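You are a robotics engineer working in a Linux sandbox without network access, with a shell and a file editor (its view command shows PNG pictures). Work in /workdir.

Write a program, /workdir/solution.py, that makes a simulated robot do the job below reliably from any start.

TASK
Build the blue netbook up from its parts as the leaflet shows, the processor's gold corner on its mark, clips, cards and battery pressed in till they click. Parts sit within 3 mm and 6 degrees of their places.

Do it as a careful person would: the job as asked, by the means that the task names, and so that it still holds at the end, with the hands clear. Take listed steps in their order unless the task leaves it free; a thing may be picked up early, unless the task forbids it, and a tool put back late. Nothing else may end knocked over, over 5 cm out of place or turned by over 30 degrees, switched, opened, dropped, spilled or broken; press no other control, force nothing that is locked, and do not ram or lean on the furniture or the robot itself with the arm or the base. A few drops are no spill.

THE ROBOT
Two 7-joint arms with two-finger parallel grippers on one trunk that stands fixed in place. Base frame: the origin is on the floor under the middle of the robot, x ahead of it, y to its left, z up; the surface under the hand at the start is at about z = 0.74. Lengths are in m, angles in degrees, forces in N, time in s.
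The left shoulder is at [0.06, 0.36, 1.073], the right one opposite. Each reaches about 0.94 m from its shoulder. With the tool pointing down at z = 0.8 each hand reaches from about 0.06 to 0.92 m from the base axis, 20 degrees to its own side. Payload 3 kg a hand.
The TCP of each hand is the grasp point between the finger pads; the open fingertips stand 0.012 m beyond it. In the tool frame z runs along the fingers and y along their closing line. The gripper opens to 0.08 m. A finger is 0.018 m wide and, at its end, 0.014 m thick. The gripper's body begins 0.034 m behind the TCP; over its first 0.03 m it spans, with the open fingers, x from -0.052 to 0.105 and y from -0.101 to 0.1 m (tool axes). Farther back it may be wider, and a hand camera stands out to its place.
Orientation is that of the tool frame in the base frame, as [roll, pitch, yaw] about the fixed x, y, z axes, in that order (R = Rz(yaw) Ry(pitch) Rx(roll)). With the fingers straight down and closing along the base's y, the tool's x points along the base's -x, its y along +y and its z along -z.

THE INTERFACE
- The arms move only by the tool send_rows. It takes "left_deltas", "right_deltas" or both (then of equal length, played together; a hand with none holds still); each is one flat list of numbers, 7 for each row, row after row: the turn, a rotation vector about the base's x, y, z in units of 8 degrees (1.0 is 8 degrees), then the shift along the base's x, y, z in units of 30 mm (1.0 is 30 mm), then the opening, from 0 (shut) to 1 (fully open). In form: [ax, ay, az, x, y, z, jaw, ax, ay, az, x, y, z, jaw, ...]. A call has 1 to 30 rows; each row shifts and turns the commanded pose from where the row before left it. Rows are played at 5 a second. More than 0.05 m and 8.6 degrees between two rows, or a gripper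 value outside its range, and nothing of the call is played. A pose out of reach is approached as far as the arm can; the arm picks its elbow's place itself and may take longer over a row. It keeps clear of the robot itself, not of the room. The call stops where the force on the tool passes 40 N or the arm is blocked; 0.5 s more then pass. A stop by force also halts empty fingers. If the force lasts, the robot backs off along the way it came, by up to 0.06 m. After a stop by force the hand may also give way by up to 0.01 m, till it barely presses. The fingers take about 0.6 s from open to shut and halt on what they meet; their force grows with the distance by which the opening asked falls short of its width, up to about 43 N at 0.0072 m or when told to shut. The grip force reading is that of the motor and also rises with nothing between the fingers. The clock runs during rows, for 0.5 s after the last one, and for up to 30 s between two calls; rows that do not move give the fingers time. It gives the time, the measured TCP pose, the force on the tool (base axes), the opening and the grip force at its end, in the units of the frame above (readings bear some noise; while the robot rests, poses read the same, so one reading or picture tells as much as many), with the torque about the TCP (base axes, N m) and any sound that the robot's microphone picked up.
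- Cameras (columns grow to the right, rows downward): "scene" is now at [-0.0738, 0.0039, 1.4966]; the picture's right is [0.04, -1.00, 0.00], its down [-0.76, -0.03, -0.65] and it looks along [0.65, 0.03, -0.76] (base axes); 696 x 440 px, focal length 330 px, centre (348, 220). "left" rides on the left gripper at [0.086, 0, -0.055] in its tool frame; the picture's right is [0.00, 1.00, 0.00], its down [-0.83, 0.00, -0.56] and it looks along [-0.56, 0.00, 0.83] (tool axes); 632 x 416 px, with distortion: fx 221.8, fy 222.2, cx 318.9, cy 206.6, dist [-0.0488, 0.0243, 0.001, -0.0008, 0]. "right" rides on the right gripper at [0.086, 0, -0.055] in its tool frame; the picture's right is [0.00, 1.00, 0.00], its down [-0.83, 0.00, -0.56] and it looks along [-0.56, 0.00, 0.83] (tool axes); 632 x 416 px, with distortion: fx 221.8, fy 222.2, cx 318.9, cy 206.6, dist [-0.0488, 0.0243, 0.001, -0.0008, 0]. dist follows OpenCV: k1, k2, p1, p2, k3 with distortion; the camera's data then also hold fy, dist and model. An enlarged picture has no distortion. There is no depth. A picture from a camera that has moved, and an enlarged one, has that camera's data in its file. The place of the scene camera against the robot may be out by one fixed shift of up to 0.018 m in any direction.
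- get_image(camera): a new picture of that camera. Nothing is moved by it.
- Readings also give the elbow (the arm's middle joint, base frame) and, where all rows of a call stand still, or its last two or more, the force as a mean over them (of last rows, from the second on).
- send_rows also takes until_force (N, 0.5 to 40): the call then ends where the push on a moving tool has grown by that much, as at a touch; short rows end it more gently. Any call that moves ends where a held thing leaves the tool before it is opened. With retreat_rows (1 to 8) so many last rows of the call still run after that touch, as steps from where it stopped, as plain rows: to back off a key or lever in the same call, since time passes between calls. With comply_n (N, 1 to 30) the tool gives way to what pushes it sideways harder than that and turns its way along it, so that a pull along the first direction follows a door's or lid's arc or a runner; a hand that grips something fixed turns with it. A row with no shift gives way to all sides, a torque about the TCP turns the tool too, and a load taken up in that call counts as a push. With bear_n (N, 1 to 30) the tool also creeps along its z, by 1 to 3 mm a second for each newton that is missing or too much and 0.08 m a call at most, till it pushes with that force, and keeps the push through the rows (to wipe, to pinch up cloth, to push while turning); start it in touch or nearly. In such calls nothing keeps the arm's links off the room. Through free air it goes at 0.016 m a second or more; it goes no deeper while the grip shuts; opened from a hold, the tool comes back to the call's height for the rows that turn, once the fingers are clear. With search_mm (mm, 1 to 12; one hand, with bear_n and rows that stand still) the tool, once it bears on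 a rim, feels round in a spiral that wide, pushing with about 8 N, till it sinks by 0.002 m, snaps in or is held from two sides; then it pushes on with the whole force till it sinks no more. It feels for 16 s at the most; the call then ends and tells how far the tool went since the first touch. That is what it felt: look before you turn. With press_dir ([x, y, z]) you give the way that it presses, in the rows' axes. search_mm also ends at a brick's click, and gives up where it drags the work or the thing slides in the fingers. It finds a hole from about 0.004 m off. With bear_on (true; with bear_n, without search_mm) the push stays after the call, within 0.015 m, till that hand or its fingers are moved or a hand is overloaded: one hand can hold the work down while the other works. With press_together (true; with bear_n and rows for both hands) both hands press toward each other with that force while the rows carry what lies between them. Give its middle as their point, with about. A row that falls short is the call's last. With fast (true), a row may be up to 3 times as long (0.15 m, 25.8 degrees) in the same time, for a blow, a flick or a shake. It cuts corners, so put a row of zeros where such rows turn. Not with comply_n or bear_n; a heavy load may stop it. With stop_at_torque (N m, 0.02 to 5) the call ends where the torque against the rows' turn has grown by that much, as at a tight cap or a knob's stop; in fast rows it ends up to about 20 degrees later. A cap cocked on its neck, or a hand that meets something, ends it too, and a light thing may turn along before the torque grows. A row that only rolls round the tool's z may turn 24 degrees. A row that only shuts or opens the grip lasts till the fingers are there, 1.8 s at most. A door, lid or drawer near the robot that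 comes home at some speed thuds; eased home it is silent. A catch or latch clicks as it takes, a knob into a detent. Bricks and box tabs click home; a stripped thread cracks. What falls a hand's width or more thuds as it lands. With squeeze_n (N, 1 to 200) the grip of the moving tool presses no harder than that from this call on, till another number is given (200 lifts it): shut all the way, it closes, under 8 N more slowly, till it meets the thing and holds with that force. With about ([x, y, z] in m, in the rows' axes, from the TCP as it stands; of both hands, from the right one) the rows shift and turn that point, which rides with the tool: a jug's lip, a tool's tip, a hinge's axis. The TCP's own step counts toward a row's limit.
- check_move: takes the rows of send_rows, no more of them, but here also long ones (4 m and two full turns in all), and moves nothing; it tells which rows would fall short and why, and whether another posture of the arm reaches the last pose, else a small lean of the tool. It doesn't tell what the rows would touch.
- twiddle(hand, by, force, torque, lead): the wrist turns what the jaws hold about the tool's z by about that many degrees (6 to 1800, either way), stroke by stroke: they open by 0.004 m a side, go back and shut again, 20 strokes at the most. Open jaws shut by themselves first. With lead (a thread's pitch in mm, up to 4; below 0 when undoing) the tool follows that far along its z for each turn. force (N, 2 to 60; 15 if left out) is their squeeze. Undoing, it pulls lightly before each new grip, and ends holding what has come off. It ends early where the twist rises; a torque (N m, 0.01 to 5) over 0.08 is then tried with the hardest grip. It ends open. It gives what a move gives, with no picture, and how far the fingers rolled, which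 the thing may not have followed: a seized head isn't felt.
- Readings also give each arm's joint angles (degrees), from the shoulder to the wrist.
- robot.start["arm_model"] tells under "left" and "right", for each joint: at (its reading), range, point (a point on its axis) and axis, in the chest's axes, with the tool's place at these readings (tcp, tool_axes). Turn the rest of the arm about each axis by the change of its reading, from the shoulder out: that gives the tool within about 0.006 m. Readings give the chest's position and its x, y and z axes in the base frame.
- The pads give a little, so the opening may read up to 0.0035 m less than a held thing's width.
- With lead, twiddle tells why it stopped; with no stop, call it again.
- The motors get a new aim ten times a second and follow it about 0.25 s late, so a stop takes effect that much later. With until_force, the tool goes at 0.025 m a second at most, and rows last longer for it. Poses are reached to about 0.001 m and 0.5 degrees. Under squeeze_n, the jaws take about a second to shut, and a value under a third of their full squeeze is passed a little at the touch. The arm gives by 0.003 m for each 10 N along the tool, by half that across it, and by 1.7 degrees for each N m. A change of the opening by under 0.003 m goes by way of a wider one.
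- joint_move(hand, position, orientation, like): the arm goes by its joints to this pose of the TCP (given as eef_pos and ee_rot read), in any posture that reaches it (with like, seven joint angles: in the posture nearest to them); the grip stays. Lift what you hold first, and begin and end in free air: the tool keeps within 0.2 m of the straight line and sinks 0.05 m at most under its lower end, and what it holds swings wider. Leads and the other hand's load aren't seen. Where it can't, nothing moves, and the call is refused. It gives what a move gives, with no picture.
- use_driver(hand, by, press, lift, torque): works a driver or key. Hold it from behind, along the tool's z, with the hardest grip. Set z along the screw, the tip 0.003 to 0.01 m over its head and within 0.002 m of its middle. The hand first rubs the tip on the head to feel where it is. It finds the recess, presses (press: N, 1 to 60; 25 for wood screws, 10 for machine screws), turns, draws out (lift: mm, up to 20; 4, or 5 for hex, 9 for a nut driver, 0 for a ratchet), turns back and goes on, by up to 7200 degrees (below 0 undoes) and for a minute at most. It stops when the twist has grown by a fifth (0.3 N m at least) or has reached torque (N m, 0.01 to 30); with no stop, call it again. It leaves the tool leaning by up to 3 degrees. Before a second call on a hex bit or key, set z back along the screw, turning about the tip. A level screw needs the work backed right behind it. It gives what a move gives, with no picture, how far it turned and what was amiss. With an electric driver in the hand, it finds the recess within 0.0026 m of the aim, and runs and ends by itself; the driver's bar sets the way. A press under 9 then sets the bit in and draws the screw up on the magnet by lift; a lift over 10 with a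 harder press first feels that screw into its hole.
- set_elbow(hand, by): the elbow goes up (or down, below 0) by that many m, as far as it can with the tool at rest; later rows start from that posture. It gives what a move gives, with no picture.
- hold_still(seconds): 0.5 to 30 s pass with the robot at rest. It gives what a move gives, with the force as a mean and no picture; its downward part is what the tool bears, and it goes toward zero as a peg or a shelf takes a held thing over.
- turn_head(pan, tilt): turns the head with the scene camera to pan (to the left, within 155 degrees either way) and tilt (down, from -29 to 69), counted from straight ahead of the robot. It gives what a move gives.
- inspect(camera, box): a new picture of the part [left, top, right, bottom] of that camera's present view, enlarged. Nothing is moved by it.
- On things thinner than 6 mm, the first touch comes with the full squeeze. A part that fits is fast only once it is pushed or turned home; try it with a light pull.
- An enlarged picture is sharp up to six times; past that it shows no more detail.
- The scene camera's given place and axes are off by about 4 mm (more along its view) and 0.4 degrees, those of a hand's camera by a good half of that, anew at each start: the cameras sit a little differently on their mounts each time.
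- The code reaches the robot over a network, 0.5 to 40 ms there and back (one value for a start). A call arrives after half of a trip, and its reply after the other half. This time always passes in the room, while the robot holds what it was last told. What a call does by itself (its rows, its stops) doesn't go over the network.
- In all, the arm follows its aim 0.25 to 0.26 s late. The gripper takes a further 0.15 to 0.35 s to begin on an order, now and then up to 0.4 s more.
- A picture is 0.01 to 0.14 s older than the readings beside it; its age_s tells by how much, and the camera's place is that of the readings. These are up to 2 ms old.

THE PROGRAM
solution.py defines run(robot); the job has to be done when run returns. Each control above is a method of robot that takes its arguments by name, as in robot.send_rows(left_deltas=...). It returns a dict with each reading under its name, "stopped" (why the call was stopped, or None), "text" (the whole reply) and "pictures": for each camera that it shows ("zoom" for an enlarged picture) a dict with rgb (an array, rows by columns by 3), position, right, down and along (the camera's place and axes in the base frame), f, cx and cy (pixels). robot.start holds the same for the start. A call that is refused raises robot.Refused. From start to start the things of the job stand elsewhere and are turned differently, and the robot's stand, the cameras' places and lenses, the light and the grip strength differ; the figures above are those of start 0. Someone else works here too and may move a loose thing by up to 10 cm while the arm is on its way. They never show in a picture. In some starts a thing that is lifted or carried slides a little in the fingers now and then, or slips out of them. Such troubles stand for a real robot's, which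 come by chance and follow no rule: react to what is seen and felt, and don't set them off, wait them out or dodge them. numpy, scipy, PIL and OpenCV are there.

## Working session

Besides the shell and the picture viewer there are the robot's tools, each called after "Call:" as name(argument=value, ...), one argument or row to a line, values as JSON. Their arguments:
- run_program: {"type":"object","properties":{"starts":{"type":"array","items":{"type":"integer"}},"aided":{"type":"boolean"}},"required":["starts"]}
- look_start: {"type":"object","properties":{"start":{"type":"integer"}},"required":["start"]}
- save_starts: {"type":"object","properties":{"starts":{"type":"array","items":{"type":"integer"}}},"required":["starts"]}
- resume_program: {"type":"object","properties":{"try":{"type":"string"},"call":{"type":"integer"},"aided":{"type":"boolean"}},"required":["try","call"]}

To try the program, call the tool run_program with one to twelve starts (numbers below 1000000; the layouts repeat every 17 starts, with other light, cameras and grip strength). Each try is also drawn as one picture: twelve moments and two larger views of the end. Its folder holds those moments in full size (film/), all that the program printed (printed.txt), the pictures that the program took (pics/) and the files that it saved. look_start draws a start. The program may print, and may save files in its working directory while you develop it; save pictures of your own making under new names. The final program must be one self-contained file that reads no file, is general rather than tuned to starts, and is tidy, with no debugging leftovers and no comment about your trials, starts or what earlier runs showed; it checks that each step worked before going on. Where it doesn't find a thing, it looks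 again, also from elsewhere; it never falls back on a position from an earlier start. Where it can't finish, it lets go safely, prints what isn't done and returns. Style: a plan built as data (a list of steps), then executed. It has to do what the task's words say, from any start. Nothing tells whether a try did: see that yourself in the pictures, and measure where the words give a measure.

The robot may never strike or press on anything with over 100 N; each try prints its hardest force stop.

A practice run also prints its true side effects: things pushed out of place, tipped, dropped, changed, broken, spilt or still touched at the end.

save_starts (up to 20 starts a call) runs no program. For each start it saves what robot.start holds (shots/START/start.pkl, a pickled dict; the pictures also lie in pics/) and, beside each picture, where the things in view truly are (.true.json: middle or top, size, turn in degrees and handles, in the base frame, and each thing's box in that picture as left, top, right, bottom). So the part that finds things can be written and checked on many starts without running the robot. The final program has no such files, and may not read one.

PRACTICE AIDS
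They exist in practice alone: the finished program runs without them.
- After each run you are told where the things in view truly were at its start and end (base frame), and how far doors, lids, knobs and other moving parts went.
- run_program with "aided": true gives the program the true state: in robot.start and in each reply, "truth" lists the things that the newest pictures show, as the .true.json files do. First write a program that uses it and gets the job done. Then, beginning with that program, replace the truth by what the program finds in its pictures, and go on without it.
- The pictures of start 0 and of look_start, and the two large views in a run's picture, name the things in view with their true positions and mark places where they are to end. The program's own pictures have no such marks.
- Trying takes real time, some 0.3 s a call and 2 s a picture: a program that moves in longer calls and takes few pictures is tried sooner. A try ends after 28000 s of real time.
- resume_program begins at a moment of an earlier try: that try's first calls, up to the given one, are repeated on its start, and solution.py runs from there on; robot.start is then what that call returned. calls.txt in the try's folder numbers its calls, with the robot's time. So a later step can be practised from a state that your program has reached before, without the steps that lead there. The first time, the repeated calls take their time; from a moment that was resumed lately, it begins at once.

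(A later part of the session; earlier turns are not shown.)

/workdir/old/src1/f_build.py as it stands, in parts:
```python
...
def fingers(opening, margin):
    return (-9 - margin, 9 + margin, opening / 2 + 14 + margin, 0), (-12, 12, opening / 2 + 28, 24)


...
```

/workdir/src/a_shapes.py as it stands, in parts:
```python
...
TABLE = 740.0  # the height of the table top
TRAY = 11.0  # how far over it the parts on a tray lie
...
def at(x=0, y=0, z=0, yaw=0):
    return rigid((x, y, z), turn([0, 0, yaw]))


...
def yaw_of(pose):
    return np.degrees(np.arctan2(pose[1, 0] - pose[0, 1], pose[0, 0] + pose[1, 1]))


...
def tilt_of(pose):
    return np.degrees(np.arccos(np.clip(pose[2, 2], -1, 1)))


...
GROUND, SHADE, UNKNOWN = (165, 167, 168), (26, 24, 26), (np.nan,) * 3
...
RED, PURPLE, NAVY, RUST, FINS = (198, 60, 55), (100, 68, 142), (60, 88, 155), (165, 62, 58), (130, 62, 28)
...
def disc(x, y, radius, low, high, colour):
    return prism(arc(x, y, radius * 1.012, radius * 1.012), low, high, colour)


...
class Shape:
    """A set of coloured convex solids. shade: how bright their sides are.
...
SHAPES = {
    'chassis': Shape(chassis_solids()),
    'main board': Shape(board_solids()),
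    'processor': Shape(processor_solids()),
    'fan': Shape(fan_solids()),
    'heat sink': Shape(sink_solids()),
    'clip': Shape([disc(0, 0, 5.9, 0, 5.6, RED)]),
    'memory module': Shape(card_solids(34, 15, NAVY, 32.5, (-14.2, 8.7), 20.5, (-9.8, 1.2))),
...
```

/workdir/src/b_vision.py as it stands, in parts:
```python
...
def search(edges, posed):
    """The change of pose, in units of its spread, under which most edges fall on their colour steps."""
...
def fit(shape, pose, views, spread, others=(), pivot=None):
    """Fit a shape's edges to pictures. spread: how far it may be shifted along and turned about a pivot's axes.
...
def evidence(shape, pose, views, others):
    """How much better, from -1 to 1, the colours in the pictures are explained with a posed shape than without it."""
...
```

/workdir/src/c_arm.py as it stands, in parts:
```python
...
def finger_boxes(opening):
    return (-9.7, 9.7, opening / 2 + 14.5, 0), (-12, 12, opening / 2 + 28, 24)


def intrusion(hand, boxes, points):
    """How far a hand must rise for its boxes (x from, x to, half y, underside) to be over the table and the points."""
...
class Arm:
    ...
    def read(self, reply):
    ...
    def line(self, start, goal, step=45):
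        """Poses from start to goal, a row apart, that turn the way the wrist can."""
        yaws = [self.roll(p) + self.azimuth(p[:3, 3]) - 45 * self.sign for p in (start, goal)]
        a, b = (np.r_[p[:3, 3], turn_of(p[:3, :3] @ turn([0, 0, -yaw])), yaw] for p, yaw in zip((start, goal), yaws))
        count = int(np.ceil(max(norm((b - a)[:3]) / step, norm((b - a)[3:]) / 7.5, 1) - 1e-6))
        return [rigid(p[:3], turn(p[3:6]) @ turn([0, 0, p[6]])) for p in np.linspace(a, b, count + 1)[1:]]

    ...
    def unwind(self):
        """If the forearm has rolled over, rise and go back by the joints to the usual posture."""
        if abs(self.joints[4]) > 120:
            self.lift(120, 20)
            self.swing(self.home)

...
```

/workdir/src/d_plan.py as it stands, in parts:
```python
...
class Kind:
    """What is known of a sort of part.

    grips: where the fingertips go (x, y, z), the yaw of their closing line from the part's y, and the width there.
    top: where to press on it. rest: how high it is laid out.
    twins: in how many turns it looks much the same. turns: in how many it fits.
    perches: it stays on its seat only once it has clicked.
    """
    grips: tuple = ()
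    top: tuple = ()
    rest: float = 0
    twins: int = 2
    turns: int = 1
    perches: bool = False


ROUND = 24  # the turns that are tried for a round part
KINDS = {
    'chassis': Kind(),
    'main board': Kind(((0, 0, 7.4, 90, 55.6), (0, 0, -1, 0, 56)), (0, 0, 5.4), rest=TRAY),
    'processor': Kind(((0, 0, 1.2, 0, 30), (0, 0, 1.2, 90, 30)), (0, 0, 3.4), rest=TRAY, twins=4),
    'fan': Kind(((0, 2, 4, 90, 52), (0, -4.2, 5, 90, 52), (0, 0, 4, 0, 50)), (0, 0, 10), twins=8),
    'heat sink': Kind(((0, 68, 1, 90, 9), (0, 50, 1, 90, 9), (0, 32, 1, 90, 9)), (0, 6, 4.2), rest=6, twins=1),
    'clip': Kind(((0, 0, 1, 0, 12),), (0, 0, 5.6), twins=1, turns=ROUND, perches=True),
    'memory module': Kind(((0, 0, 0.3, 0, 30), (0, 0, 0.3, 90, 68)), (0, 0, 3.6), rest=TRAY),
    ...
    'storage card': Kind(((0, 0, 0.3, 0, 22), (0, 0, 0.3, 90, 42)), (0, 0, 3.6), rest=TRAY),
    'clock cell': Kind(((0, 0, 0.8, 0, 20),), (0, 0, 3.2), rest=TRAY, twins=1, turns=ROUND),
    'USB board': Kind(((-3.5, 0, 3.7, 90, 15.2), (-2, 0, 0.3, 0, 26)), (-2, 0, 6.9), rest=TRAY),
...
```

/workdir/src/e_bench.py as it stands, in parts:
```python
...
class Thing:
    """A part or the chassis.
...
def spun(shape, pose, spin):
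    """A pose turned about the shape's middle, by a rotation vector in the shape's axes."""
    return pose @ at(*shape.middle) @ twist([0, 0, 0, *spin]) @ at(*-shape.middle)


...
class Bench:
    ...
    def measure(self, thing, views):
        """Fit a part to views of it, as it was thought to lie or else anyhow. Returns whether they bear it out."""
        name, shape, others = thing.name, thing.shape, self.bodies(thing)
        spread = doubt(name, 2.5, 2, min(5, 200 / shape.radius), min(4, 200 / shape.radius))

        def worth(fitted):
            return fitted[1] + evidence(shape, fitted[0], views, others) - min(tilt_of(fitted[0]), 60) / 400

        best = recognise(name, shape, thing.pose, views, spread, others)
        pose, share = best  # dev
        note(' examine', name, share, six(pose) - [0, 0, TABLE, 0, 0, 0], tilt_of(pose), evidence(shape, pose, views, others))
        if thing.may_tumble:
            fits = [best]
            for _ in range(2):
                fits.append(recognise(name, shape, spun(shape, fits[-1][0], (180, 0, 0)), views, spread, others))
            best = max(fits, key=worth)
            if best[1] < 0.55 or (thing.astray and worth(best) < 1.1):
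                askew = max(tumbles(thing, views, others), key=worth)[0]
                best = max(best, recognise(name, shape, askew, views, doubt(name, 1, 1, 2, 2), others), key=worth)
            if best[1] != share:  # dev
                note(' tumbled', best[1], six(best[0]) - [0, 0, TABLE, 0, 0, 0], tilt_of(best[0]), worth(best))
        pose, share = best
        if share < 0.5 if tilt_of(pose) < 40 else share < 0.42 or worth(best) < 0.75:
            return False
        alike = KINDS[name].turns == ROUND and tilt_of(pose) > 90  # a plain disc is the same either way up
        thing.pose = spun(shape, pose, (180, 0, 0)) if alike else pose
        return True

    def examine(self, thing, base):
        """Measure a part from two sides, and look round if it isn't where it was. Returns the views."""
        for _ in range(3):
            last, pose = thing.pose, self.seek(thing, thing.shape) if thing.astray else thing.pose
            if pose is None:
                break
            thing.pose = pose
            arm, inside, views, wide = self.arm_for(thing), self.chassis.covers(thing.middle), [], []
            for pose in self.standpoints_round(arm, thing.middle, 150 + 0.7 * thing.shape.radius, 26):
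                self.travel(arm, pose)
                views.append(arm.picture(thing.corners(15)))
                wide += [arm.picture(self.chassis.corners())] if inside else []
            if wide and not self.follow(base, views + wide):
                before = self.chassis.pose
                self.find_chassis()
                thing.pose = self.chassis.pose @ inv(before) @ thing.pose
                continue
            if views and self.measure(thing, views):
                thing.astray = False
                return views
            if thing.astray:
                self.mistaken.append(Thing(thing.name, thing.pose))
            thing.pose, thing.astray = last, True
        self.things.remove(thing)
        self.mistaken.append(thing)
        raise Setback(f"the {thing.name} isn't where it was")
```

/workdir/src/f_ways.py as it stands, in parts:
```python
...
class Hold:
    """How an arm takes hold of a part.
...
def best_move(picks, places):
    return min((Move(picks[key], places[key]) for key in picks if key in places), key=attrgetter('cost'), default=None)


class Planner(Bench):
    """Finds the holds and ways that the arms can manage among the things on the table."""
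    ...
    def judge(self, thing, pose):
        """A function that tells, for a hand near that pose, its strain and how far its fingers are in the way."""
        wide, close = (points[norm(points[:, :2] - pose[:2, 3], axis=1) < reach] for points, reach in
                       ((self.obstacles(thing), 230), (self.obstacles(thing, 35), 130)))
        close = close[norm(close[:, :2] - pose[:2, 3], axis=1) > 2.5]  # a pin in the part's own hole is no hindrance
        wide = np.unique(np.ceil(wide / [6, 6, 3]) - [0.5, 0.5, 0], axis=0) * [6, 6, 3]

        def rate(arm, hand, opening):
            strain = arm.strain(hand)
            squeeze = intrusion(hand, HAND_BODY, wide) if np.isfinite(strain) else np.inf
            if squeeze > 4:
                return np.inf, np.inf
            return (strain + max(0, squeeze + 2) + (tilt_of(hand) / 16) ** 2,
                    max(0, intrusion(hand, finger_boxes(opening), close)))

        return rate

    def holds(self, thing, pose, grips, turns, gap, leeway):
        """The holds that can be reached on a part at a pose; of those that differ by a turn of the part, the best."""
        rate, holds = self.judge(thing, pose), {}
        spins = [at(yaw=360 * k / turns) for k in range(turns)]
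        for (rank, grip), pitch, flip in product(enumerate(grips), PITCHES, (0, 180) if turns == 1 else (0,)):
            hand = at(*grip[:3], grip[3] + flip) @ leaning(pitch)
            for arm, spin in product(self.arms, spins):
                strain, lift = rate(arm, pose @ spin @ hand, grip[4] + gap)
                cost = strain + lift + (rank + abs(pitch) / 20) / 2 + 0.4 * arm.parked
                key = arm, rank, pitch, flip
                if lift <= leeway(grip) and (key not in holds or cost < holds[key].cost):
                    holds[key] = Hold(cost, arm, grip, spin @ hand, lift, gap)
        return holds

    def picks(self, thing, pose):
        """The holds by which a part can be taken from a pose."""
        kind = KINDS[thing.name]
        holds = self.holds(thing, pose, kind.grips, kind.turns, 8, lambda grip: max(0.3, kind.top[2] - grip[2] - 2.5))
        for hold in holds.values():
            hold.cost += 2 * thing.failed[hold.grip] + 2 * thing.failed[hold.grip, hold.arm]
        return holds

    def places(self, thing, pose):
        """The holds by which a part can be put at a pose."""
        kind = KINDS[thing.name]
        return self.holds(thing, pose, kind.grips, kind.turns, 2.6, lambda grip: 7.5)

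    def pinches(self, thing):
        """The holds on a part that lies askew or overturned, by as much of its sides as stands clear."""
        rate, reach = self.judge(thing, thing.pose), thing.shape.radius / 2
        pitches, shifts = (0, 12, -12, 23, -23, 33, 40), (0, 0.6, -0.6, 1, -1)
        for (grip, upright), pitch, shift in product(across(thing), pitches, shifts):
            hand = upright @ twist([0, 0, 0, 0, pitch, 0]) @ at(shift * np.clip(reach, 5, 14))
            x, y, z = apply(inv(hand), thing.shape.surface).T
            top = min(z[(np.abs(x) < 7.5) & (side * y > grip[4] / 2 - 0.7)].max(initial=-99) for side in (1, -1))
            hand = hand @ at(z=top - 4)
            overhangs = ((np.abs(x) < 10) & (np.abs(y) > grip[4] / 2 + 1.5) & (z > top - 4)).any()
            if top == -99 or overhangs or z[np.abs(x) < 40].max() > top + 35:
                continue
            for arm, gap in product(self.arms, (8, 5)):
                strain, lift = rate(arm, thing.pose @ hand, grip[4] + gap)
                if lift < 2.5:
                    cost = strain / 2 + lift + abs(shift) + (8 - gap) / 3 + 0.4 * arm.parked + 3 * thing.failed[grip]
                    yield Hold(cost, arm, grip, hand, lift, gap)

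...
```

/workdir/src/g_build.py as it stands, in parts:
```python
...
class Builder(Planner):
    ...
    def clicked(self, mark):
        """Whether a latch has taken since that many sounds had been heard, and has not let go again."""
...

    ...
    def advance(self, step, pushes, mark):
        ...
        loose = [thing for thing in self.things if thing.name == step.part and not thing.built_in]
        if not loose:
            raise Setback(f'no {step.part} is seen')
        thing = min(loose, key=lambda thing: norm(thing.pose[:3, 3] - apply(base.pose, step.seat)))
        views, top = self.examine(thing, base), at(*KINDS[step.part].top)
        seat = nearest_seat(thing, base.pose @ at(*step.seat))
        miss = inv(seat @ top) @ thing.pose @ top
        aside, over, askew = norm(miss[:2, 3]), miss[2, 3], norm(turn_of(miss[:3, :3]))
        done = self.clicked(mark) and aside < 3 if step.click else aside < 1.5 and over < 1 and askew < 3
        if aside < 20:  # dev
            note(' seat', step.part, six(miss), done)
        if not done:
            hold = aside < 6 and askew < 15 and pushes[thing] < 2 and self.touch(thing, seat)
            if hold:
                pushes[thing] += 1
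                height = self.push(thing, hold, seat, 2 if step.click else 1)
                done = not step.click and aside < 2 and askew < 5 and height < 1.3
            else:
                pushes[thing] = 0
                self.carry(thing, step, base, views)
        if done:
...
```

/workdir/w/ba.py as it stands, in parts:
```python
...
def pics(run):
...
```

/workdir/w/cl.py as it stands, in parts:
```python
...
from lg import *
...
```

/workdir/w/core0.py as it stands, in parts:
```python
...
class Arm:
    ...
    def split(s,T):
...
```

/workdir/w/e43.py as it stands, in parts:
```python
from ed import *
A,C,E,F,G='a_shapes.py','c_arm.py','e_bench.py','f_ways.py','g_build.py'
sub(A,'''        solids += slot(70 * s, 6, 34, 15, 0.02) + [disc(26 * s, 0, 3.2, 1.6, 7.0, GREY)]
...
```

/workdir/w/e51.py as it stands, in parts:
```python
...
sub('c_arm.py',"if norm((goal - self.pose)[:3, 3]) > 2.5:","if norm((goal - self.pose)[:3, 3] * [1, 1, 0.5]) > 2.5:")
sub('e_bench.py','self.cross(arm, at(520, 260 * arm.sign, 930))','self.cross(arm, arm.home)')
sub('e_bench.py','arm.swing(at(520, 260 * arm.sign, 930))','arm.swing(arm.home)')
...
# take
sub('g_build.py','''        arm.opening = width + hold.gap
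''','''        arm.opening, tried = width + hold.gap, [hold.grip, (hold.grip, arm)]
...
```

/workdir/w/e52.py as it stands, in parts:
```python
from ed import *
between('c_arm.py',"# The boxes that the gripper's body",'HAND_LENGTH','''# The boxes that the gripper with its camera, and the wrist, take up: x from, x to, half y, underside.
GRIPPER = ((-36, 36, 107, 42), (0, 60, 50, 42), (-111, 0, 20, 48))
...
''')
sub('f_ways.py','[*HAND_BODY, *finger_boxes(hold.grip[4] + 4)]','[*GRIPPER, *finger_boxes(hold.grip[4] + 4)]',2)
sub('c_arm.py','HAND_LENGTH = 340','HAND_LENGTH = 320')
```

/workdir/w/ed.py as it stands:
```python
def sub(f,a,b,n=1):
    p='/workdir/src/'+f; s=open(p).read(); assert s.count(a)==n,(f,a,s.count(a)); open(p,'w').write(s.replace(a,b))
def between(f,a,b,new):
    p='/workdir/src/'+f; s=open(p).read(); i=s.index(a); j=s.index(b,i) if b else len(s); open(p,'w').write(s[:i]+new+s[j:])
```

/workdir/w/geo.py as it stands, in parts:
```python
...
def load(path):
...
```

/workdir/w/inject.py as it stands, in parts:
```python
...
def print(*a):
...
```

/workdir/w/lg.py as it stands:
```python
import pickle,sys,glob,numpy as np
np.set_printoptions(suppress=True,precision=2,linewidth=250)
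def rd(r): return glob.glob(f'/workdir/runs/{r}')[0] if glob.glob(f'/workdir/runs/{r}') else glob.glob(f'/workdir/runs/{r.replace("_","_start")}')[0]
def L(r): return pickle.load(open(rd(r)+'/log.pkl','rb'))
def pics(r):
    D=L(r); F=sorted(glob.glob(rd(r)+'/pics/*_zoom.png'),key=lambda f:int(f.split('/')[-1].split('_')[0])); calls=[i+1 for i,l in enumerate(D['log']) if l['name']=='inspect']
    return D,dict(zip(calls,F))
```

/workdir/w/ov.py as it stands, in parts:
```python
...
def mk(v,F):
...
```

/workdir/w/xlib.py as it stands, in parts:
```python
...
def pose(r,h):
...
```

View /workdir/w/a.png

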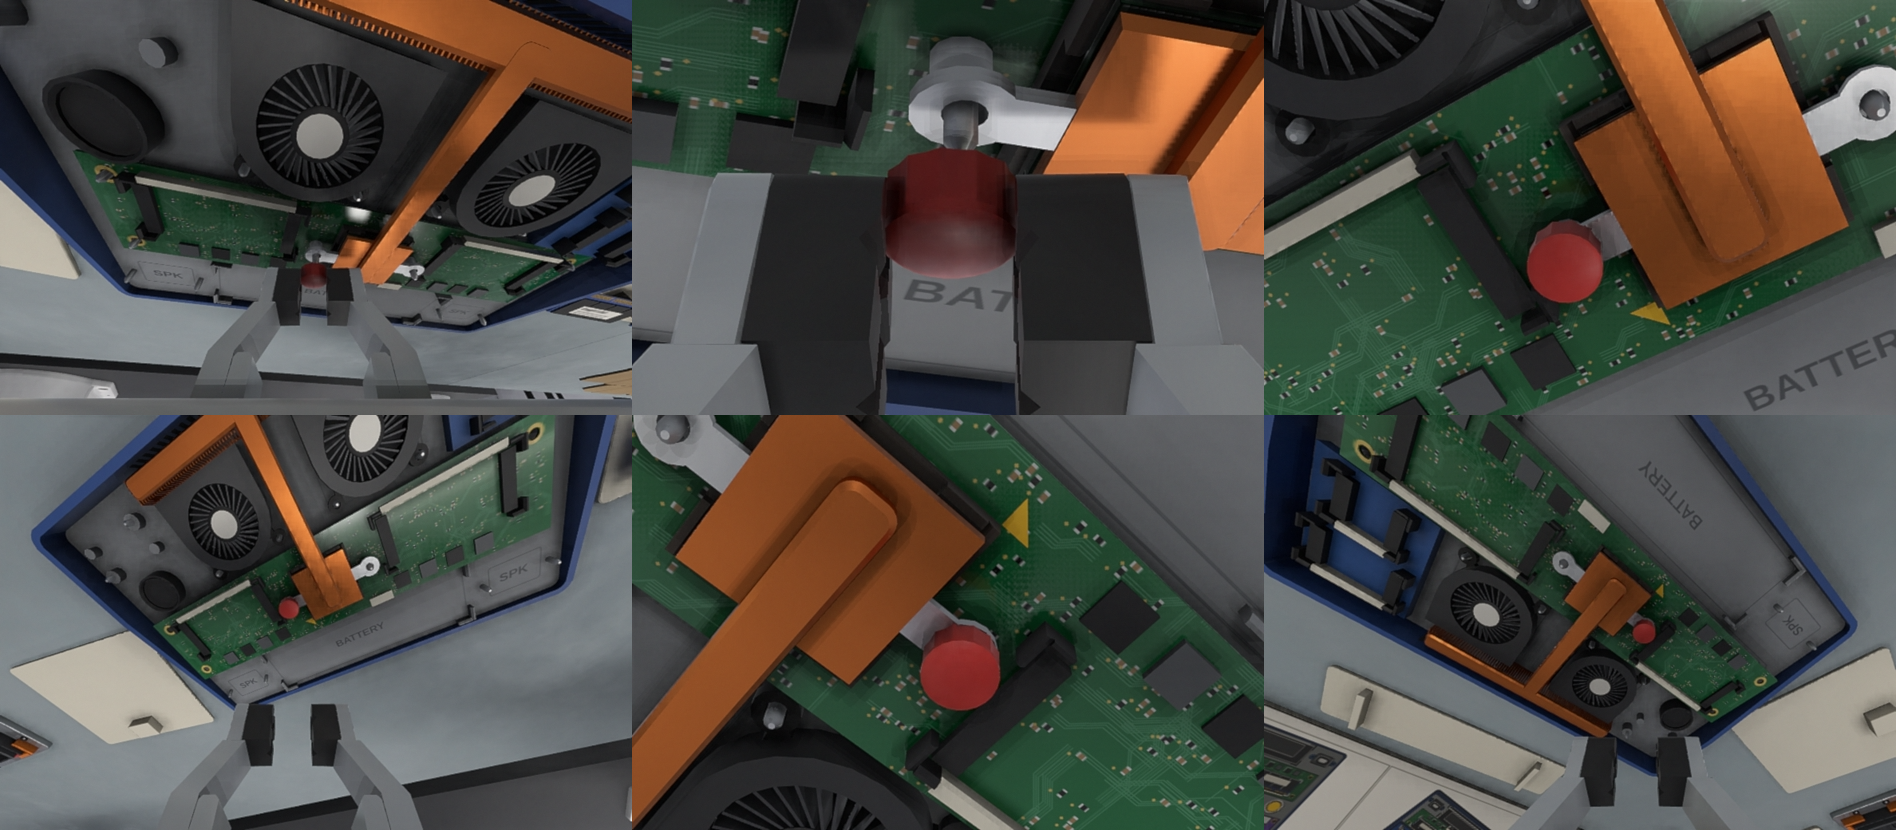

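```bash
cd /workdir && export OMP_NUM_THREADS=1 && rm -rf old/src7 && cp -r src old/src7 && grep -h " seat " runs/02[0-9]_*/notes.txt runs/03*/notes.txt | grep True | grep -E "clip|memory|card|battery" | python3 -c "
import sys,re,numpy as np
d={}
for l in sys.stdin:
    m=re.search(r'seat (.*?) \[(.*)\]',l); d.setdefault(m[1],[]).append(float(m[2].split()[2]))
for k,v in d.items(): print(k,len(v),np.sort(v)[[0,1,len(v)//2,-3,-2,-1]])
"
cd w; cat > e60.py <<'P'
from ed import *
sub('c_arm.py','''        """If the forearm has rolled over, rise and go back by the joints to the usual posture."""
        if abs(self.joints[4]) > 120:''','''        """If the arm has wound itself round, rise and go back by the joints to the usual posture."""
        if np.abs(self.joints[:5:2]).max() > 120:''')
sub('a_shapes.py',"Shape([disc(0, 0, 5.9, 0, 5.6, RED)])","Shape([disc(0, 0, 5.9, 0.02, 5.6, RED), disc(0, 0, 2, 0, 0.02, SHADE)])")
P
python3 e60.py; cat t45.py; awk '$1>=434 && $1<=800' ../runs/032_start7/notes.txt | grep -E "examine|tumbled" | cut -c1-150 | head -20;  awk '$1>=500 && $1<=900' ../runs/032_start9/notes.txt | grep -E "examine|tumbled|INJ|STEP" | cut -c1-150 | head -20
```

```text
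clip 47 [-0.    0.05  0.45  1.12  1.22  6.84]
memory module 48 [-0.48 -0.27  0.26  0.9   0.92  1.14]
wireless card 24 [-0.64 -0.58 -0.14  0.48  0.53  0.6 ]
storage card 21 [-1.24 -0.73 -0.26  0.25  0.31  0.56]
battery 24 [-0.37 -0.28  0.88  1.46  1.55  1.57]
# offline: the planner on all cached layouts, old against new
import sys,types,pickle,time,glob,numpy as np,multiprocessing as mp
def mod(name,text):
    m=types.ModuleType(name); sys.modules[name]=m; exec(compile(text,name,'exec'),m.__dict__); m.note=m.six=lambda *a:np.zeros(6); return m
OLD=mod('o',open('/workdir/old/final2.py').read()); NEW=mod('n',''.join(open(f).read() for f in sorted(glob.glob('/workdir/src/[a-y]_*.py'))))
class R: pass
def job(a):
    i,M=a[0],(OLD,NEW)[a[1]]; r=R(); r.start=pickle.load(open(f'/workdir/shots/{i}/start.pkl','rb')); b=M.Planner(r)
    T,b.cloud,b.marks=pickle.load(open(f'/tmp/c{i}.pkl','rb')); b.things=[M.Thing(*t) for t in T]; b.chassis=b.things[0]; line=[]; t0=time.time()
    for step in M.PLAN:
        base=next(t for t in b.things if t.name==step.base); loose=[t for t in b.things if t.name==step.part and not t.built_in]
        if not loose: line.append('miss'); continue
        t=loose[0]; goal=base.pose@M.at(*step.seat); P,Q=b.picks(t,t.pose),b.places(t,goal); m=M.best_move(P,Q)
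        s='%.0f'%m.cost if m else 'NOPLACE' if not Q else 'relay' if P else 'drag' if b.drag(t) else 'hind' if b.hindrance(t) else 'NONE'
        if a[1] and not b.standpoints_round(b.arm_for(t),t.middle,150+.7*t.shape.radius,26): s+='NOVIEW'
        t.pose,t.built_in=goal,True
        if step.click and not b.touch(t,goal): s+='NOTOUCH'
        line.append('%5s'%s)
    return '%2d %s '%(i,'on'[a[1]])+' '.join(line)+' %.0fs'%(time.time()-t0)
if __name__=='__main__':
    with mp.Pool(2) as p:
        for r in p.imap(job,[(i,k) for i in range(17) for k in (0,1)]): print(r,flush=True)
 440  666  examine clip 0.97 [ 377.41 -310.73    0.2    -1.29    1.34    0.02] 1.86 0.67
 501  733  examine clip 0.94 [430.63 -19.88   0.6    0.76   1.57  14.81] 1.74 0.51
 563  796  examine clip 0.89 [430.09 -19.3    0.07   0.07   0.38  -0.2 ] 0.38 0.58
 563  796  tumbled 0.90 [430.07 -19.3    0.06   0.08   0.72  -0.2 ] 0.72 1.48
 575  822  examine clip 0.92 [429.1   19.26   0.25  -1.54  -0.27  -0.19] 1.56 0.47
 635  886  examine clip 0.93 [431.42 -20.12   0.27  -1.4   -0.03   0.3 ] 1.40 0.49
 696  952  examine clip 0.92 [429.65 -20.29  -0.09  -1.26   0.04   0.2 ] 1.26 0.53
 709  978  examine clip 0.84 [448.52  12.44   0.37  -1.39  -0.19   0.2 ] 1.40 0.47
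 709  978  tumbled 0.86 [448.52  12.42   0.39  -1.48  -0.13   0.2 ] 1.48 1.32
 769 1041  examine clip 0.88 [430.26 -19.64   0.2   -0.85  -0.08   0.  ] 0.85 0.53
 769 1041  tumbled 0.88 [430.27 -19.66   0.21  -1.07  -0.16   0.  ] 1.09 1.40
 506 1027  examine heat sink 0.82 [455.73  18.75  19.65   0.02  -0.26 175.72] 0.17 0.42
 506 1027 STEP clip (-26, 0, 8.7)
 512 1036  examine clip 0.87 [635.48 -80.4    0.61  -0.54  -0.53  -0.  ] 0.76 0.57
 512 1036 INJECT FLIP clip (0, 0, 1, 0, 12) 23.00 108.76
 545 1095  examine clip 0.94 [ 328.26 -281.87    0.43   -0.83   -0.82    0.02] 1.17 0.62
 573 1150  examine clip 0.94 [ 351.06 -236.46    0.46    0.15    1.37    0.03] 1.38 0.54
 573 1150  tumbled 0.96 [ 351.07 -236.5     0.46   -0.47    1.31    0.03] 1.40 1.49
 642 1228  examine clip 0.83 [487.89 141.41   0.8    1.62   1.76   0.  ] 2.39 0.49
 708 1307  examine clip 0.92 [491.15 140.83   0.68   1.85   0.46  -0.11] 1.90 0.51
 720 1329  examine clip 0.95 [530.98 141.52   0.81   2.05   0.54  -0.11] 2.12 0.56
 789 1409  examine clip 0.95 [490.72 140.92   0.94   1.72   0.1    0.1 ] 1.72 0.46
 855 1486  examine clip 0.65 [490.58 140.44   0.83   1.32  -1.06  -0.3 ] 1.70 0.45
 855 1486  tumbled 0.66 [490.6  140.46   0.85   1.57  -1.16  -0.3 ] 1.95 1.11
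 868 1510  examine clip 0.80 [528.63 140.45   0.56   3.5    0.04  -0.26] 3.50 0.40
```

```bash
cd /workdir/w && export OMP_NUM_THREADS=1 && cat > t60.py <<'P'
from ov import *
import multiprocessing as mp
def job(r):
    try: D,F=pics(r)
    except Exception as e: return ''
    out=[]; seen=set()
    for f in D['fits']:
        if f['name']=='clip' and f['call'] not in seen and abs(f['spread'][0]-2.5)<1e-6 and abs(f['spread'][2]-2)<1e-6:
            seen.add(f['call']); views=[mk(v,F) for v in f['views']]; others=[(SHAPES[n],p) for n,p in f['others']]; s=SHAPES['clip']
            a=fit(s,f['start'],views,f['spread'],others); b=fit(s,spun(s,a[0],(180,0,0)),views,f['spread'],others); c=fit(s,spun(s,b[0],(180,0,0)),views,f['spread'],others)
            e=[evidence(s,x[0],views,others) for x in (a,b,c)]
            if max(a[1],b[1],c[1])>0.45: out.append('%s %5d z%5.1f tilt%4.0f up %.2f %.2f down %.2f %.2f diff %5.2f'%(r,f['call'],a[0][2,3]-TABLE,tilt_of(a[0]),a[1],e[0],b[1],e[1],b[1]+e[1]-max(a[1]+e[0],c[1]+e[2])))
            if len(out)>11: break
    return '\n'.join(out)
with mp.Pool(2) as p:
    for o in p.imap(job,['032_7','032_9','032_0','032_12','030_0','030_4','030_6','030_9','028_65','028_31']): print(o,flush=True)
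P
time python3 t60.py
```

```text
032_7   336 z -0.1 tilt   2 up 0.83 0.56 down 0.69 0.50 diff -0.19
032_7   360 z  0.2 tilt   1 up 0.96 0.65 down 0.82 0.59 diff -0.19
032_7   391 z 26.6 tilt   6 up 0.53 0.55 down 0.59 0.51 diff -0.20
032_7   406 z 27.1 tilt   2 up 0.82 0.64 down 0.70 0.56 diff -0.21
032_7   412 z -0.2 tilt   2 up 0.93 0.72 down 0.79 0.64 diff -0.22
032_7   440 z  0.2 tilt   2 up 0.97 0.67 down 0.98 0.68 diff  0.01
032_7   501 z  0.6 tilt   2 up 0.94 0.51 down 0.95 0.53 diff  0.03
032_7   563 z  0.1 tilt   0 up 0.89 0.58 down 0.91 0.58 diff  0.01
032_7   575 z  0.2 tilt   2 up 0.92 0.47 down 0.93 0.49 diff  0.03
032_7   635 z  0.3 tilt   1 up 0.91 0.49 down 0.94 0.50 diff  0.02
032_7   696 z -0.1 tilt   1 up 0.92 0.53 down 0.94 0.54 diff  0.03
032_7   709 z  0.4 tilt   1 up 0.84 0.47 down 0.88 0.48 diff  0.04
032_9   512 z  0.6 tilt   1 up 0.87 0.57 down 0.75 0.52 diff -0.18
032_9   545 z  0.4 tilt   1 up 0.94 0.62 down 0.95 0.63 diff  0.02
032_9   573 z  0.4 tilt   1 up 0.94 0.54 down 0.97 0.54 diff  0.02
032_9   642 z  0.8 tilt   2 up 0.82 0.49 down 0.85 0.50 diff  0.03
032_9   708 z  0.7 tilt   2 up 0.92 0.51 down 0.93 0.52 diff  0.02
032_9   720 z  0.8 tilt   2 up 0.95 0.56 down 0.96 0.57 diff  0.02
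032_9   789 z  0.9 tilt   2 up 0.95 0.46 down 0.96 0.47 diff  0.03
032_9   855 z  0.8 tilt   2 up 0.65 0.45 down 0.65 0.46 diff  0.01
032_9   868 z  0.6 tilt   3 up 0.80 0.40 down 0.81 0.42 diff  0.03
032_9   937 z  0.1 tilt   1 up 0.94 0.38 down 0.94 0.40 diff  0.02
032_9  1001 z  0.8 tilt   2 up 0.61 0.35 down 0.59 0.37 diff -0.00
032_9  1015 z  0.8 tilt   3 up 0.87 0.36 down 0.89 0.38 diff  0.04

032_12   361 z -0.2 tilt   2 up 0.92 0.59 down 0.79 0.53 diff -0.19
032_12   394 z 20.8 tilt   2 up 0.88 0.61 down 0.74 0.57 diff -0.17
032_12   400 z  0.0 tilt   2 up 0.96 0.74 down 0.82 0.66 diff -0.22
032_12   435 z 20.6 tilt   2 up 0.91 0.57 down 0.78 0.54 diff -0.16

030_4   352 z -0.0 tilt   2 up 0.95 0.69 down 0.81 0.61 diff -0.21
030_4   387 z 20.7 tilt   2 up 0.93 0.56 down 0.78 0.53 diff -0.18
030_4   396 z  0.3 tilt   0 up 0.90 0.58 down 0.77 0.54 diff -0.18
030_4   423 z  6.0 tilt  88 up 0.91 0.60 down 0.84 0.62 diff -0.05
030_4   457 z -0.1 tilt   2 up 0.98 0.65 down 0.83 0.59 diff -0.20
030_4   489 z 20.8 tilt   2 up 0.88 0.61 down 0.75 0.58 diff -0.16
030_6   407 z  0.2 tilt   1 up 0.80 0.70 down 0.68 0.63 diff -0.20
030_6   433 z 10.6 tilt   1 up 0.74 0.55 down 0.62 0.49 diff -0.19
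030_6   465 z 20.9 tilt   2 up 0.88 0.56 down 0.74 0.52 diff -0.18
030_6   471 z -0.2 tilt   2 up 0.97 0.75 down 0.82 0.67 diff -0.23
030_6   502 z 21.2 tilt   2 up 0.74 0.55 down 0.60 0.52 diff -0.18
030_9   347 z  0.0 tilt   1 up 0.77 0.42 down 0.66 0.39 diff -0.15
030_9   379 z 20.7 tilt   2 up 0.88 0.53 down 0.75 0.50 diff -0.16
030_9   388 z -0.3 tilt   2 up 0.80 0.65 down 0.68 0.59 diff -0.19
030_9   420 z 20.7 tilt   3 up 0.79 0.57 down 0.66 0.53 diff -0.16
028_65   280 z  0.2 tilt   2 up 0.94 0.66 down 0.81 0.59 diff -0.21
028_65   310 z 21.1 tilt   2 up 0.95 0.55 down 0.81 0.52 diff -0.18
028_65   318 z  0.2 tilt   2 up 0.98 0.72 down 0.84 0.64 diff -0.22
028_65   344 z  0.3 tilt   2 up 0.92 0.67 down 0.79 0.60 diff -0.20
028_65   374 z 21.1 tilt   2 up 0.91 0.61 down 0.76 0.57 diff -0.18
028_31   274 z -0.3 tilt   1 up 0.80 0.70 down 0.65 0.62 diff -0.22
028_31   305 z 20.6 tilt   2 up 0.96 0.60 down 0.81 0.56 diff -0.18
028_31   313 z  0.3 tilt   2 up 0.96 0.58 down 0.82 0.52 diff -0.20
028_31   339 z -0.2 tilt   2 up 0.96 0.59 down 0.81 0.53 diff -0.20
028_31   363 z -0.0 tilt   2 up 0.97 0.56 down 0.82 0.51 diff -0.20
028_31   393 z 20.6 tilt   2 up 0.95 0.58 down 0.80 0.54 diff -0.19
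real	0m11.112s
user	0m19.832s
sys	0m0.301s
```

```bash
cd /workdir/w && export OMP_NUM_THREADS=1 && cat > e61.py <<'P'
from ed import *
sub('d_plan.py','''    perches: it stays on its seat only once it has clicked.
''','''    perches: it stays on its seat only once it has clicked.
    proof: how much better it must fit the pictures face down than face up to count as face down. That is
    less than nothing where only the underside has a mark, and out of reach where both sides are alike.
''')
sub('d_plan.py','''    perches: bool = False
''','''    perches: bool = False
    proof: float = 0.15
''')
sub('d_plan.py',"turns=ROUND, perches=True)","turns=ROUND, perches=True, proof=-0.08)")
sub('d_plan.py',"rest=TRAY, twins=1, turns=ROUND)","rest=TRAY, twins=1, turns=ROUND, proof=3)")
sub('e_bench.py','''            return fitted[1] + evidence(shape, fitted[0], views, others) - min(tilt_of(fitted[0]), 60) / 400
''','''            unlikely = np.interp(tilt_of(fitted[0]), (0, 60, 95, 180), (0, 0.15, 0.15, KINDS[name].proof))
            return fitted[1] + evidence(shape, fitted[0], views, others) - unlikely
''')
sub('e_bench.py','''        alike = KINDS[name].turns == ROUND and tilt_of(pose) > 90  # a plain disc is the same either way up
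        thing.pose = spun(shape, pose, (180, 0, 0)) if alike else pose
''','''        thing.pose = pose
''')
sub('f_ways.py','''        """A function that tells, for a hand near that pose, its strain and how far its fingers are in the way."""''',
'''        """A function that tells, for a hand near that pose, its strain and how far it must rise to clear its fingers.

        That is less than nothing where they have room to spare.
        """''')
sub('f_ways.py',"max(0, intrusion(hand, finger_boxes(opening), close)))","max(-2, intrusion(hand, finger_boxes(opening), close)))")
sub('f_ways.py','''                strain, lift = rate(arm, pose @ spin @ hand, grip[4] + gap)
                cost = strain + lift + (rank + abs(pitch) / 20) / 2 + 0.4 * arm.parked
                key = arm, rank, pitch, flip
                if lift <= leeway(grip) and (key not in holds or cost < holds[key].cost):
                    holds[key] = Hold(cost, arm, grip, spin @ hand, lift, gap)''',
'''                strain, rise = rate(arm, pose @ spin @ hand, grip[4] + gap)
                cost = strain + max(rise, rise / 5) + (rank + abs(pitch) / 20) / 2 + 0.4 * arm.parked
                key = arm, rank, pitch, flip
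                if rise <= leeway(grip) and (key not in holds or cost < holds[key].cost):
                    holds[key] = Hold(cost, arm, grip, spin @ hand, max(rise, 0), gap)''')
sub('f_ways.py','''                strain, lift = rate(arm, thing.pose @ hand, grip[4] + gap)
''','''                strain, lift = np.maximum(rate(arm, thing.pose @ hand, grip[4] + gap), 0)
''')
sub('g_build.py','''        done = self.clicked(mark) and aside < 3 if step.click else aside < 1.5 and over < 1 and askew < 3
''','''        latched = step.click and self.clicked(mark)
        done = latched and max(aside, over) < 3 if step.click else aside < 1.5 and over < 1 and askew < 3
''')
sub('g_build.py',"askew < 15 and pushes[thing] < 2 and","askew < 15 and (latched or pushes[thing] < 2) and")
P
python3 e61.py; ls /tmp/c*.pkl | wc -l; cat > t61.py <<'P'
# offline: the planner's choices on all cached layouts, old against new
import sys,types,pickle,time,glob,numpy as np,multiprocessing as mp
def mod(name,text):
    m=types.ModuleType(name); sys.modules[name]=m; exec(compile(text,name,'exec'),m.__dict__); m.note=m.six=lambda *a:np.zeros(6); return m
OLD=mod('o',''.join(open(f).read() for f in sorted(glob.glob('/workdir/old/src7/[a-y]_*.py')))); NEW=mod('n',''.join(open(f).read() for f in sorted(glob.glob('/workdir/src/[a-y]_*.py'))))
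class R: pass
def one(i,M):
    r=R(); r.start=pickle.load(open(f'/workdir/shots/{i}/start.pkl','rb')); b=M.Planner(r)
    T,b.cloud,b.marks=pickle.load(open(f'/tmp/c{i}.pkl','rb')); b.things=[M.Thing(*t) for t in T]; b.chassis=b.things[0]; line=[]
    for step in M.PLAN:
        base=next(t for t in b.things if t.name==step.base); loose=[t for t in b.things if t.name==step.part and not t.built_in]
        if not loose: line.append((step.part,'miss')); continue
        t=loose[0]; goal=base.pose@M.at(*step.seat); P,Q=b.picks(t,t.pose),b.places(t,goal); m=M.best_move(P,Q)
        line.append((step.part,'%s g%d p%.0f y%.0f'%(m.pick.arm.side[0],M.KINDS[t.name].grips.index(m.pick.grip),M.tilt_of(m.pick.hand),M.yaw_of(m.place.hand)) if m else '-'))
        t.pose,t.built_in=goal,True
    return line
def job(i):
    a,b=one(i,OLD),one(i,NEW)
    return '%2d '%i+' | '.join('%s: %s -> %s'%(x[0][:6],x[1],y[1]) for x,y in zip(a,b) if x!=y or x[0]=='clip')
if __name__=='__main__':
    with mp.Pool(2) as p:
        for r in p.imap(job,range(17)): print(r,flush=True)
P
time python3 t61.py
```

```text
17
 0 clip: r g0 p0 y-150 -> r g0 p0 y0 | clip: r g0 p0 y-150 -> r g0 p0 y0
 1 clip: r g0 p8 y-150 -> r g0 p8 y180 | clip: r g0 p0 y150 -> r g0 p0 y180
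 2 clip: r g0 p8 y-150 -> r g0 p8 y180 | clip: l g0 p0 y0 -> l g0 p0 y0
 3 clip: l g0 p0 y-150 -> r g0 p0 y0 | clip: r g0 p8 y-150 -> r g0 p8 y180
 4 clip: r g0 p8 y-150 -> r g0 p8 y180 | clip: r g0 p0 y-150 -> l g0 p0 y0
 5 clip: l g0 p0 y0 -> l g0 p0 y0 | clip: r g0 p0 y0 -> r g0 p0 y0
 6 clip: l g0 p0 y0 -> l g0 p0 y0 | clip: l g0 p0 y0 -> l g0 p0 y0
 7 clip: r g0 p0 y150 -> r g0 p0 y180 | clip: r g0 p0 y150 -> r g0 p0 y180 | USB bo: r g0 p0 y90 -> r g0 p15 y-90
 8 clip: l g0 p0 y0 -> l g0 p0 y0 | clip: r g0 p0 y150 -> r g0 p0 y180
 9 clip: r g0 p0 y0 -> r g0 p0 y0 | clip: l g0 p0 y0 -> l g0 p0 y0 | USB bo: r g0 p0 y-90 -> r g0 p15 y-90
10 clip: r g0 p0 y-150 -> r g0 p0 y0 | clip: r g0 p0 y0 -> r g0 p0 y0 | USB bo: r g0 p0 y90 -> r g0 p15 y90
11 clip: r g0 p0 y-150 -> r g0 p0 y180 | clip: r g0 p8 y-150 -> r g0 p8 y180
12 clip: r g0 p0 y0 -> r g0 p0 y0 | clip: r g0 p0 y0 -> r g0 p0 y0 | USB bo: r g0 p0 y-90 -> r g0 p15 y-90
13 clip: l g0 p0 y0 -> l g0 p0 y0 | clip: r g0 p0 y-150 -> l g0 p0 y0
14 clip: r g0 p0 y0 -> r g0 p0 y0 | clip: - -> - | USB bo: r g0 p0 y90 -> r g0 p15 y90
15 clip: r g0 p8 y-75 -> r g0 p8 y0 | clip: r g0 p0 y0 -> r g0 p0 y0
16 clip: r g0 p0 y-150 -> r g0 p0 y0 | clip: r g0 p8 y-150 -> r g0 p8 y180
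real	0m29.516s
user	0m54.647s
sys	0m0.129s
```

```bash
cd /workdir && grep -h " move " runs/02*/notes.txt runs/03*/notes.txt | grep -E "15.2\)|0, 26\)" | awk '{print $6,$10,$11}' | sort | uniq -c; grep -n "STEP\|INJECT\|righting\|SETBACK\|examine fan\|tumbled\| grip" runs/032_start9/notes.txt | sed -n 5,90p | cut -c1-190
```

```text
      4 (-3.5, 15.2) 0.00
     30 (-3.5, 15.2) 15.00
      4 (-3.5, 15.2) 22.00
      1 (-3.5, 15.2) 8.00
39: 131  199  grip -0.80 [-0.17  0.41  0.44 -0.13  0.1   0.18] [-0.1 -0.1 -0.9]
43: 150  262  tumbled 0.91 [ 370.98 -221.81   -0.08   -0.8     1.57  -80.87] 1.62 1.16
47: 158  274  grip -0.90 [-0.01 -0.4  -0.6  -0.2   0.1   0.09] [0.1 0.6 0.4]
60: 191  307 STEP fan (-40, 46.9, 10)
61: 200  325  examine fan 0.80 [637.3  171.65  -0.03   0.18   0.12 -87.39] 0.19 0.74
62: 200  325 INJECT FLIP fan (0, -4.2, 5, 90, 52) 23.00 107.96
65: 210  345  grip -1.00 [-0.91 -0.28 -0.06 -0.23 -0.04 -0.08] [0.2 0.4 0.5]
66: 223  369  examine fan 0.90 [672.39 280.43   0.76   0.28   0.06 150.73] 0.21 0.74
70: 231  382  grip -0.80 [ 0.72 -0.3  -0.9  -0.   -0.1  -0.09] [ 0.  -0.4  0.4]
71: 234  387 SETBACK the fan slipped out of the fingers
74: 246  415  examine fan 0.87 [585.17 130.85   0.44   0.46  -0.38 164.4 ] 0.41 0.74
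78: 255  429  grip -1.10 [ 0.14  0.33  0.6  -0.    0.3   0.1 ] [ 0.3  0.1 -0.3]
79: 258  433 SETBACK the fan slipped out of the fingers
82: 270  465  examine fan 0.76 [568.83 113.18   8.44   0.45  29.2  173.59] 19.09 0.68
86: 276  477  grip -0.70 [ 0.74  0.68 -0.53  0.06  0.21  0.03] [-0.1  0.2 -0.3]
93: 298  500  examine fan 0.84 [492.17 -40.36  10.44  -0.05   0.08 175.32] 0.06 0.61
95: 298  500 STEP fan (40, 46.9, 10)
98: 310  551  examine fan 0.16 [492.79 512.67  38.63   0.59  63.13   1.21] 63.14 -0.06
99: 310  551  tumbled 0.50 [507.02 506.71  43.52  63.56  66.91  69.48] 85.02 1.08
100: 310  551  righting left (0, 2, 4, 90, 52) 8 0 23.16 30.00 [640.86 280.   753.45  25.08 -25.08 -87.44]
103: 317  589  grip -52.00 [-0.28 -0.    0.3  -0.11 -0.25 -0.17] [0.3 0.2 0. ]
104: 319  592 SETBACK the fan wasn't gripped
105: 325  600  examine fan 0.57 [502.55 507.13  41.93  86.78  38.17 107.92] 77.67 0.58
106: 325  600  tumbled 0.67 [ 502.75  512.46   41.05  -90.45   33.96 -112.18] 77.72 1.08
107: 325  600  righting left (0, 0, 5.0, None, 10) 8 0 12.28 18.00 [628.38 140.94 773.94 -42.01 -58.6    9.75]
110: 328  613 SETBACK the fan isn't seen under the hand
111: 334  620  examine fan 0.27 [505.61 513.65  43.69 124.79   1.35 126.53] 89.19 0.45
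112: 334  620  tumbled 0.52 [511.56 514.7   53.87  70.69  70.84  68.24] 92.03 1.12
113: 334  620  righting left (0, -4.2, 5, 90, 52) 8 0 33.00 30.00 [647.2  280.   752.31  22.76 -22.76 -87.9 ]
116: 337  646 SETBACK the fan isn't seen under the hand
117: 343  655  examine fan 0.36 [ 504.24  519.12   50.37  -91.29   43.68 -106.09] 82.78 0.65
118: 343  655  tumbled 0.78 [ 502.82  520.39   47.06  -88.62   38.7  -106.69] 79.39 1.19
119: 343  655  righting left (0, 0, 5.0, None, 10) 8 0 10.61 18.00 [628.39 140.93 773.91 -45.11 -56.43  14.93]
122: 346  668 SETBACK the fan isn't seen under the hand
123: 352  674  examine fan 0.20 [503.98 518.92  48.84  69.95  69.76  69.65] 90.61 0.42
124: 352  674  tumbled 0.52 [510.9  513.46  34.51   0.12  91.39   0.18] 91.40 1.12
125: 352  674  righting left (0, 0, 4, 0, 50) 8 0 33.00 30.00 [590.08 320.   752.63 -44.15   0.   174.5 ]
128: 356  704 SETBACK the fan isn't seen under the hand
129: 362  713  examine fan 0.47 [507.11 512.65  32.43  65.3   63.79  73.75] 83.28 0.67
130: 362  713  tumbled 0.71 [505.18 511.8   31.71  62.23  58.83  77.41] 77.69 1.15
131: 362  713  righting left (0, 2, 4, 90, 52) 8 0 23.21 30.00 [641.8  280.   750.59  19.35 -19.35 -88.48]
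134: 365  726 SETBACK the fan isn't seen under the hand
135: 371  734  examine fan 0.67 [504.8  511.98  29.56  31.79  71.41  40.77] 76.16 0.55
136: 371  734  tumbled 0.70 [ 514.59  510.47   31.52    3.46 -103.69   -2.54] 103.74 1.14
137: 371  734  righting left (0, 0, 4, 0, 50) 8 0 23.26 55.00 [394.95 380.   752.7    0.   -25.77   0.  ]
140: 374  748 SETBACK the fan isn't seen under the hand
141: 380  757  examine fan 0.62 [ 514.93  510.38   30.73 -139.46   -6.42  108.69] 104.14 0.59
142: 380  757  righting left (0, 0, 4, 0, 50) 8 0 23.50 55.00 [ 394.95  380.    752.69   40.79   -0.   -175.32]
145: 383  770 SETBACK the fan isn't seen under the hand
146: 389  778  examine fan 0.64 [514.68 511.82  31.18  44.32 -96.63 -33.61] 104.02 0.61
147: 389  778  righting left (0, 0, 5.0, None, 10) 8 0 14.02 18.00 [625.66 142.51 773.04  12.43 -76.23 -67.27]
150: 392  789 SETBACK the fan isn't seen under the hand
151: 398  795  examine fan 0.23 [520.99 508.28  30.39   0.54 -90.79  -0.61] 90.79 0.62
152: 398  795  tumbled 0.30 [511.85 506.    18.62  62.58  62.5   73.52] 80.88 0.77
155: 410  863  examine fan 0.48 [ 407.03  380.86   24.68 -100.98  -45.58   97.72] 92.17 0.63
156: 410  863  tumbled 0.74 [396.06 379.67  25.42 -68.5   69.73 -69.31] 89.79 1.37
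157: 410  863  righting left (0, -4.2, 5, 90, 52) 8 0 12.01 55.00 [396.   380.   753.37 -17.88 -17.88  88.7 ]
160: 416  885  grip 0.00 [-0.78  0.06 -0.68 -0.09  0.17  0.01] [ 0.6  0.5 -1. ]
163: 437  932  examine fan 0.91 [392.03 378.59  -0.21  -0.22  -0.19  90.2 ] 0.26 0.73
167: 446  950  grip -1.00 [-0.16  0.59 -1.   -0.2   0.3   0.01] [0.9 0.4 0.5]
174: 468  973  examine fan 0.86 [412.15 -35.01  10.6    0.27  -0.2  176.7 ] 0.22 0.60
176: 468  973 STEP heat sink (0, 0, 7.1)
181: 482  999  grip -0.10 [ 0.45 -0.12 -0.57  0.05  0.26 -0.02] [-0.3  0.2 -0.1]
191: 506 1027 STEP clip (-26, 0, 8.7)
193: 512 1036 INJECT FLIP clip (0, 0, 1, 0, 12) 23.00 108.76
196: 525 1060  grip -0.70 [-0.21 -1.03  0.56  0.29 -0.04 -0.24] [0.6 0.4 0.3]
203: 555 1118  grip -0.80 [-0.59 -0.53 -1.1  -0.2   0.1   0.08] [0.  0.  0.5]
204: 558 1123 SETBACK the clip slipped out of the fingers
208: 573 1150  tumbled 0.96 [ 351.07 -236.5     0.46   -0.47    1.31    0.03] 1.40 1.49
212: 581 1161  grip -0.50 [ 0.09  0.87 -0.5   0.3  -0.   -0.23] [ 0.  -0.4  0.2]
235: 626 1202 SETBACK the clip doesn't click
240: 650 1242  grip -0.80 [ 0.31  0.08 -0.    0.   -0.3   0.2 ] [-0.2 -1.   0.3]
263: 695 1285 SETBACK the clip doesn't click
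273: 728 1342  grip -0.70 [-0.14 -0.15 -0.6   0.    0.1  -0.19] [0.1 0.7 0.2]
296: 776 1387 SETBACK the clip doesn't click
301: 799 1423  grip -0.80 [-1.25 -0.34  0.2  -0.   -0.1  -0.  ] [ 0.2  1.3 -0.3]
324: 842 1465 SETBACK the clip doesn't click
326: 855 1486  tumbled 0.66 [490.6  140.46   0.85   1.57  -1.16  -0.3 ] 1.95 1.11
335: 876 1521  grip -1.10 [-0.92 -1.34 -0.5   0.2  -0.2   0.07] [-0.5  0.   0. ]
358: 924 1564 SETBACK the clip doesn't click
363: 945 1598  grip -1.30 [ 0.13  0.74  0.6  -0.2   0.1   0.1 ] [-1.1 -0.5  0.3]
386: 988 1641 SETBACK the clip doesn't click
388:1001 1662  tumbled 0.61 [491.16 140.1    0.8    1.43  -1.63   0.1 ] 2.17 0.96
394:1015 1686  tumbled 0.88 [529.12 140.58   0.77   2.72   0.28   0.13] 2.73 1.24
398:1022 1698  grip -0.90 [ 0.16  0.42  0.8   0.2  -0.   -0.23] [0.5 0.6 0.1]
421:1064 1739 SETBACK the clip doesn't click
```

```bash
cd /workdir && export OMP_NUM_THREADS=1 && sed -n '1,24p;95,98p' runs/032_start9/notes.txt | grep -i "fan" | cut -c1-150; cd w; python3 ov.py 032_9 310 325 343 p346; python3 cl.py 032_9 298 312
```

```text
  72   79   seen fan 1.83 [673. 281. 740.   0.   0. 151.]
  72   79   seen fan 1.70 [637. 172. 740.  -0.  -0. -88.]
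 298  500 STEP fan (40, 46.9, 10)
 304  514   seek fan 2.05 [ 492.  513.  777.  -69.   28. -120.]
 304  514   seek fan 1.91 [ 406.  381.  766.  126.   -4. -125.]
 310  551  examine fan 0.16 [492.79 512.67  38.63   0.59  63.13   1.21] 63.14 -0.06
298 pic
299 l 14 [-90. 430. 107.] [  1.   0. 101.] -> [411. 387. 967.] [-180.    0. -118.] w54.9 J    
300 r 1 [0 0 0] [0 0 0] -> [ 330. -499. 1002.] [-180.   -0. -180.] w33.1 J    
301 pic
302 l 15 [  2. -10.  -2.] [  -0.    0. -110.] -> [410. 376. 963.] [180.  -0. 132.] w54.9 J    
303 r 1 [0 0 0] [0 0 0] -> [ 330. -499. 1002.] [-180.   -0. -180.] w33.1 J    
304 pic
305 l 6 [ 88. 129. -80.] [ -0.   0. -38.] -> [500. 504. 883.] [-180.    0.   94.] w54.9 J    
306 r 1 [0 0 0] [0 0 0] -> [ 330. -499. 1002.] [-180.   -0. -180.] w33.1 J    
307 pic
308 l 15 [ 4. 13.  0.] [  0.  -0. 110.] -> [502. 518. 883.] [-180.   -0. -156.] w54.9 J    
309 r 1 [0 0 0] [0 0 0] -> [ 330. -499. 1002.] [-180.   -0. -180.] w33.1 J    
310 pic
311 l 5 [ 21.  -9. -39.] [ -7.  22. -24.] -> [523. 508. 844.] [-177.  -23.  178.] w59.8 J    
312 r 1 [0 0 0] [0 0 0] -> [ 330. -499. 1002.] [-180.   -0. -180.] w33.1 J    
```

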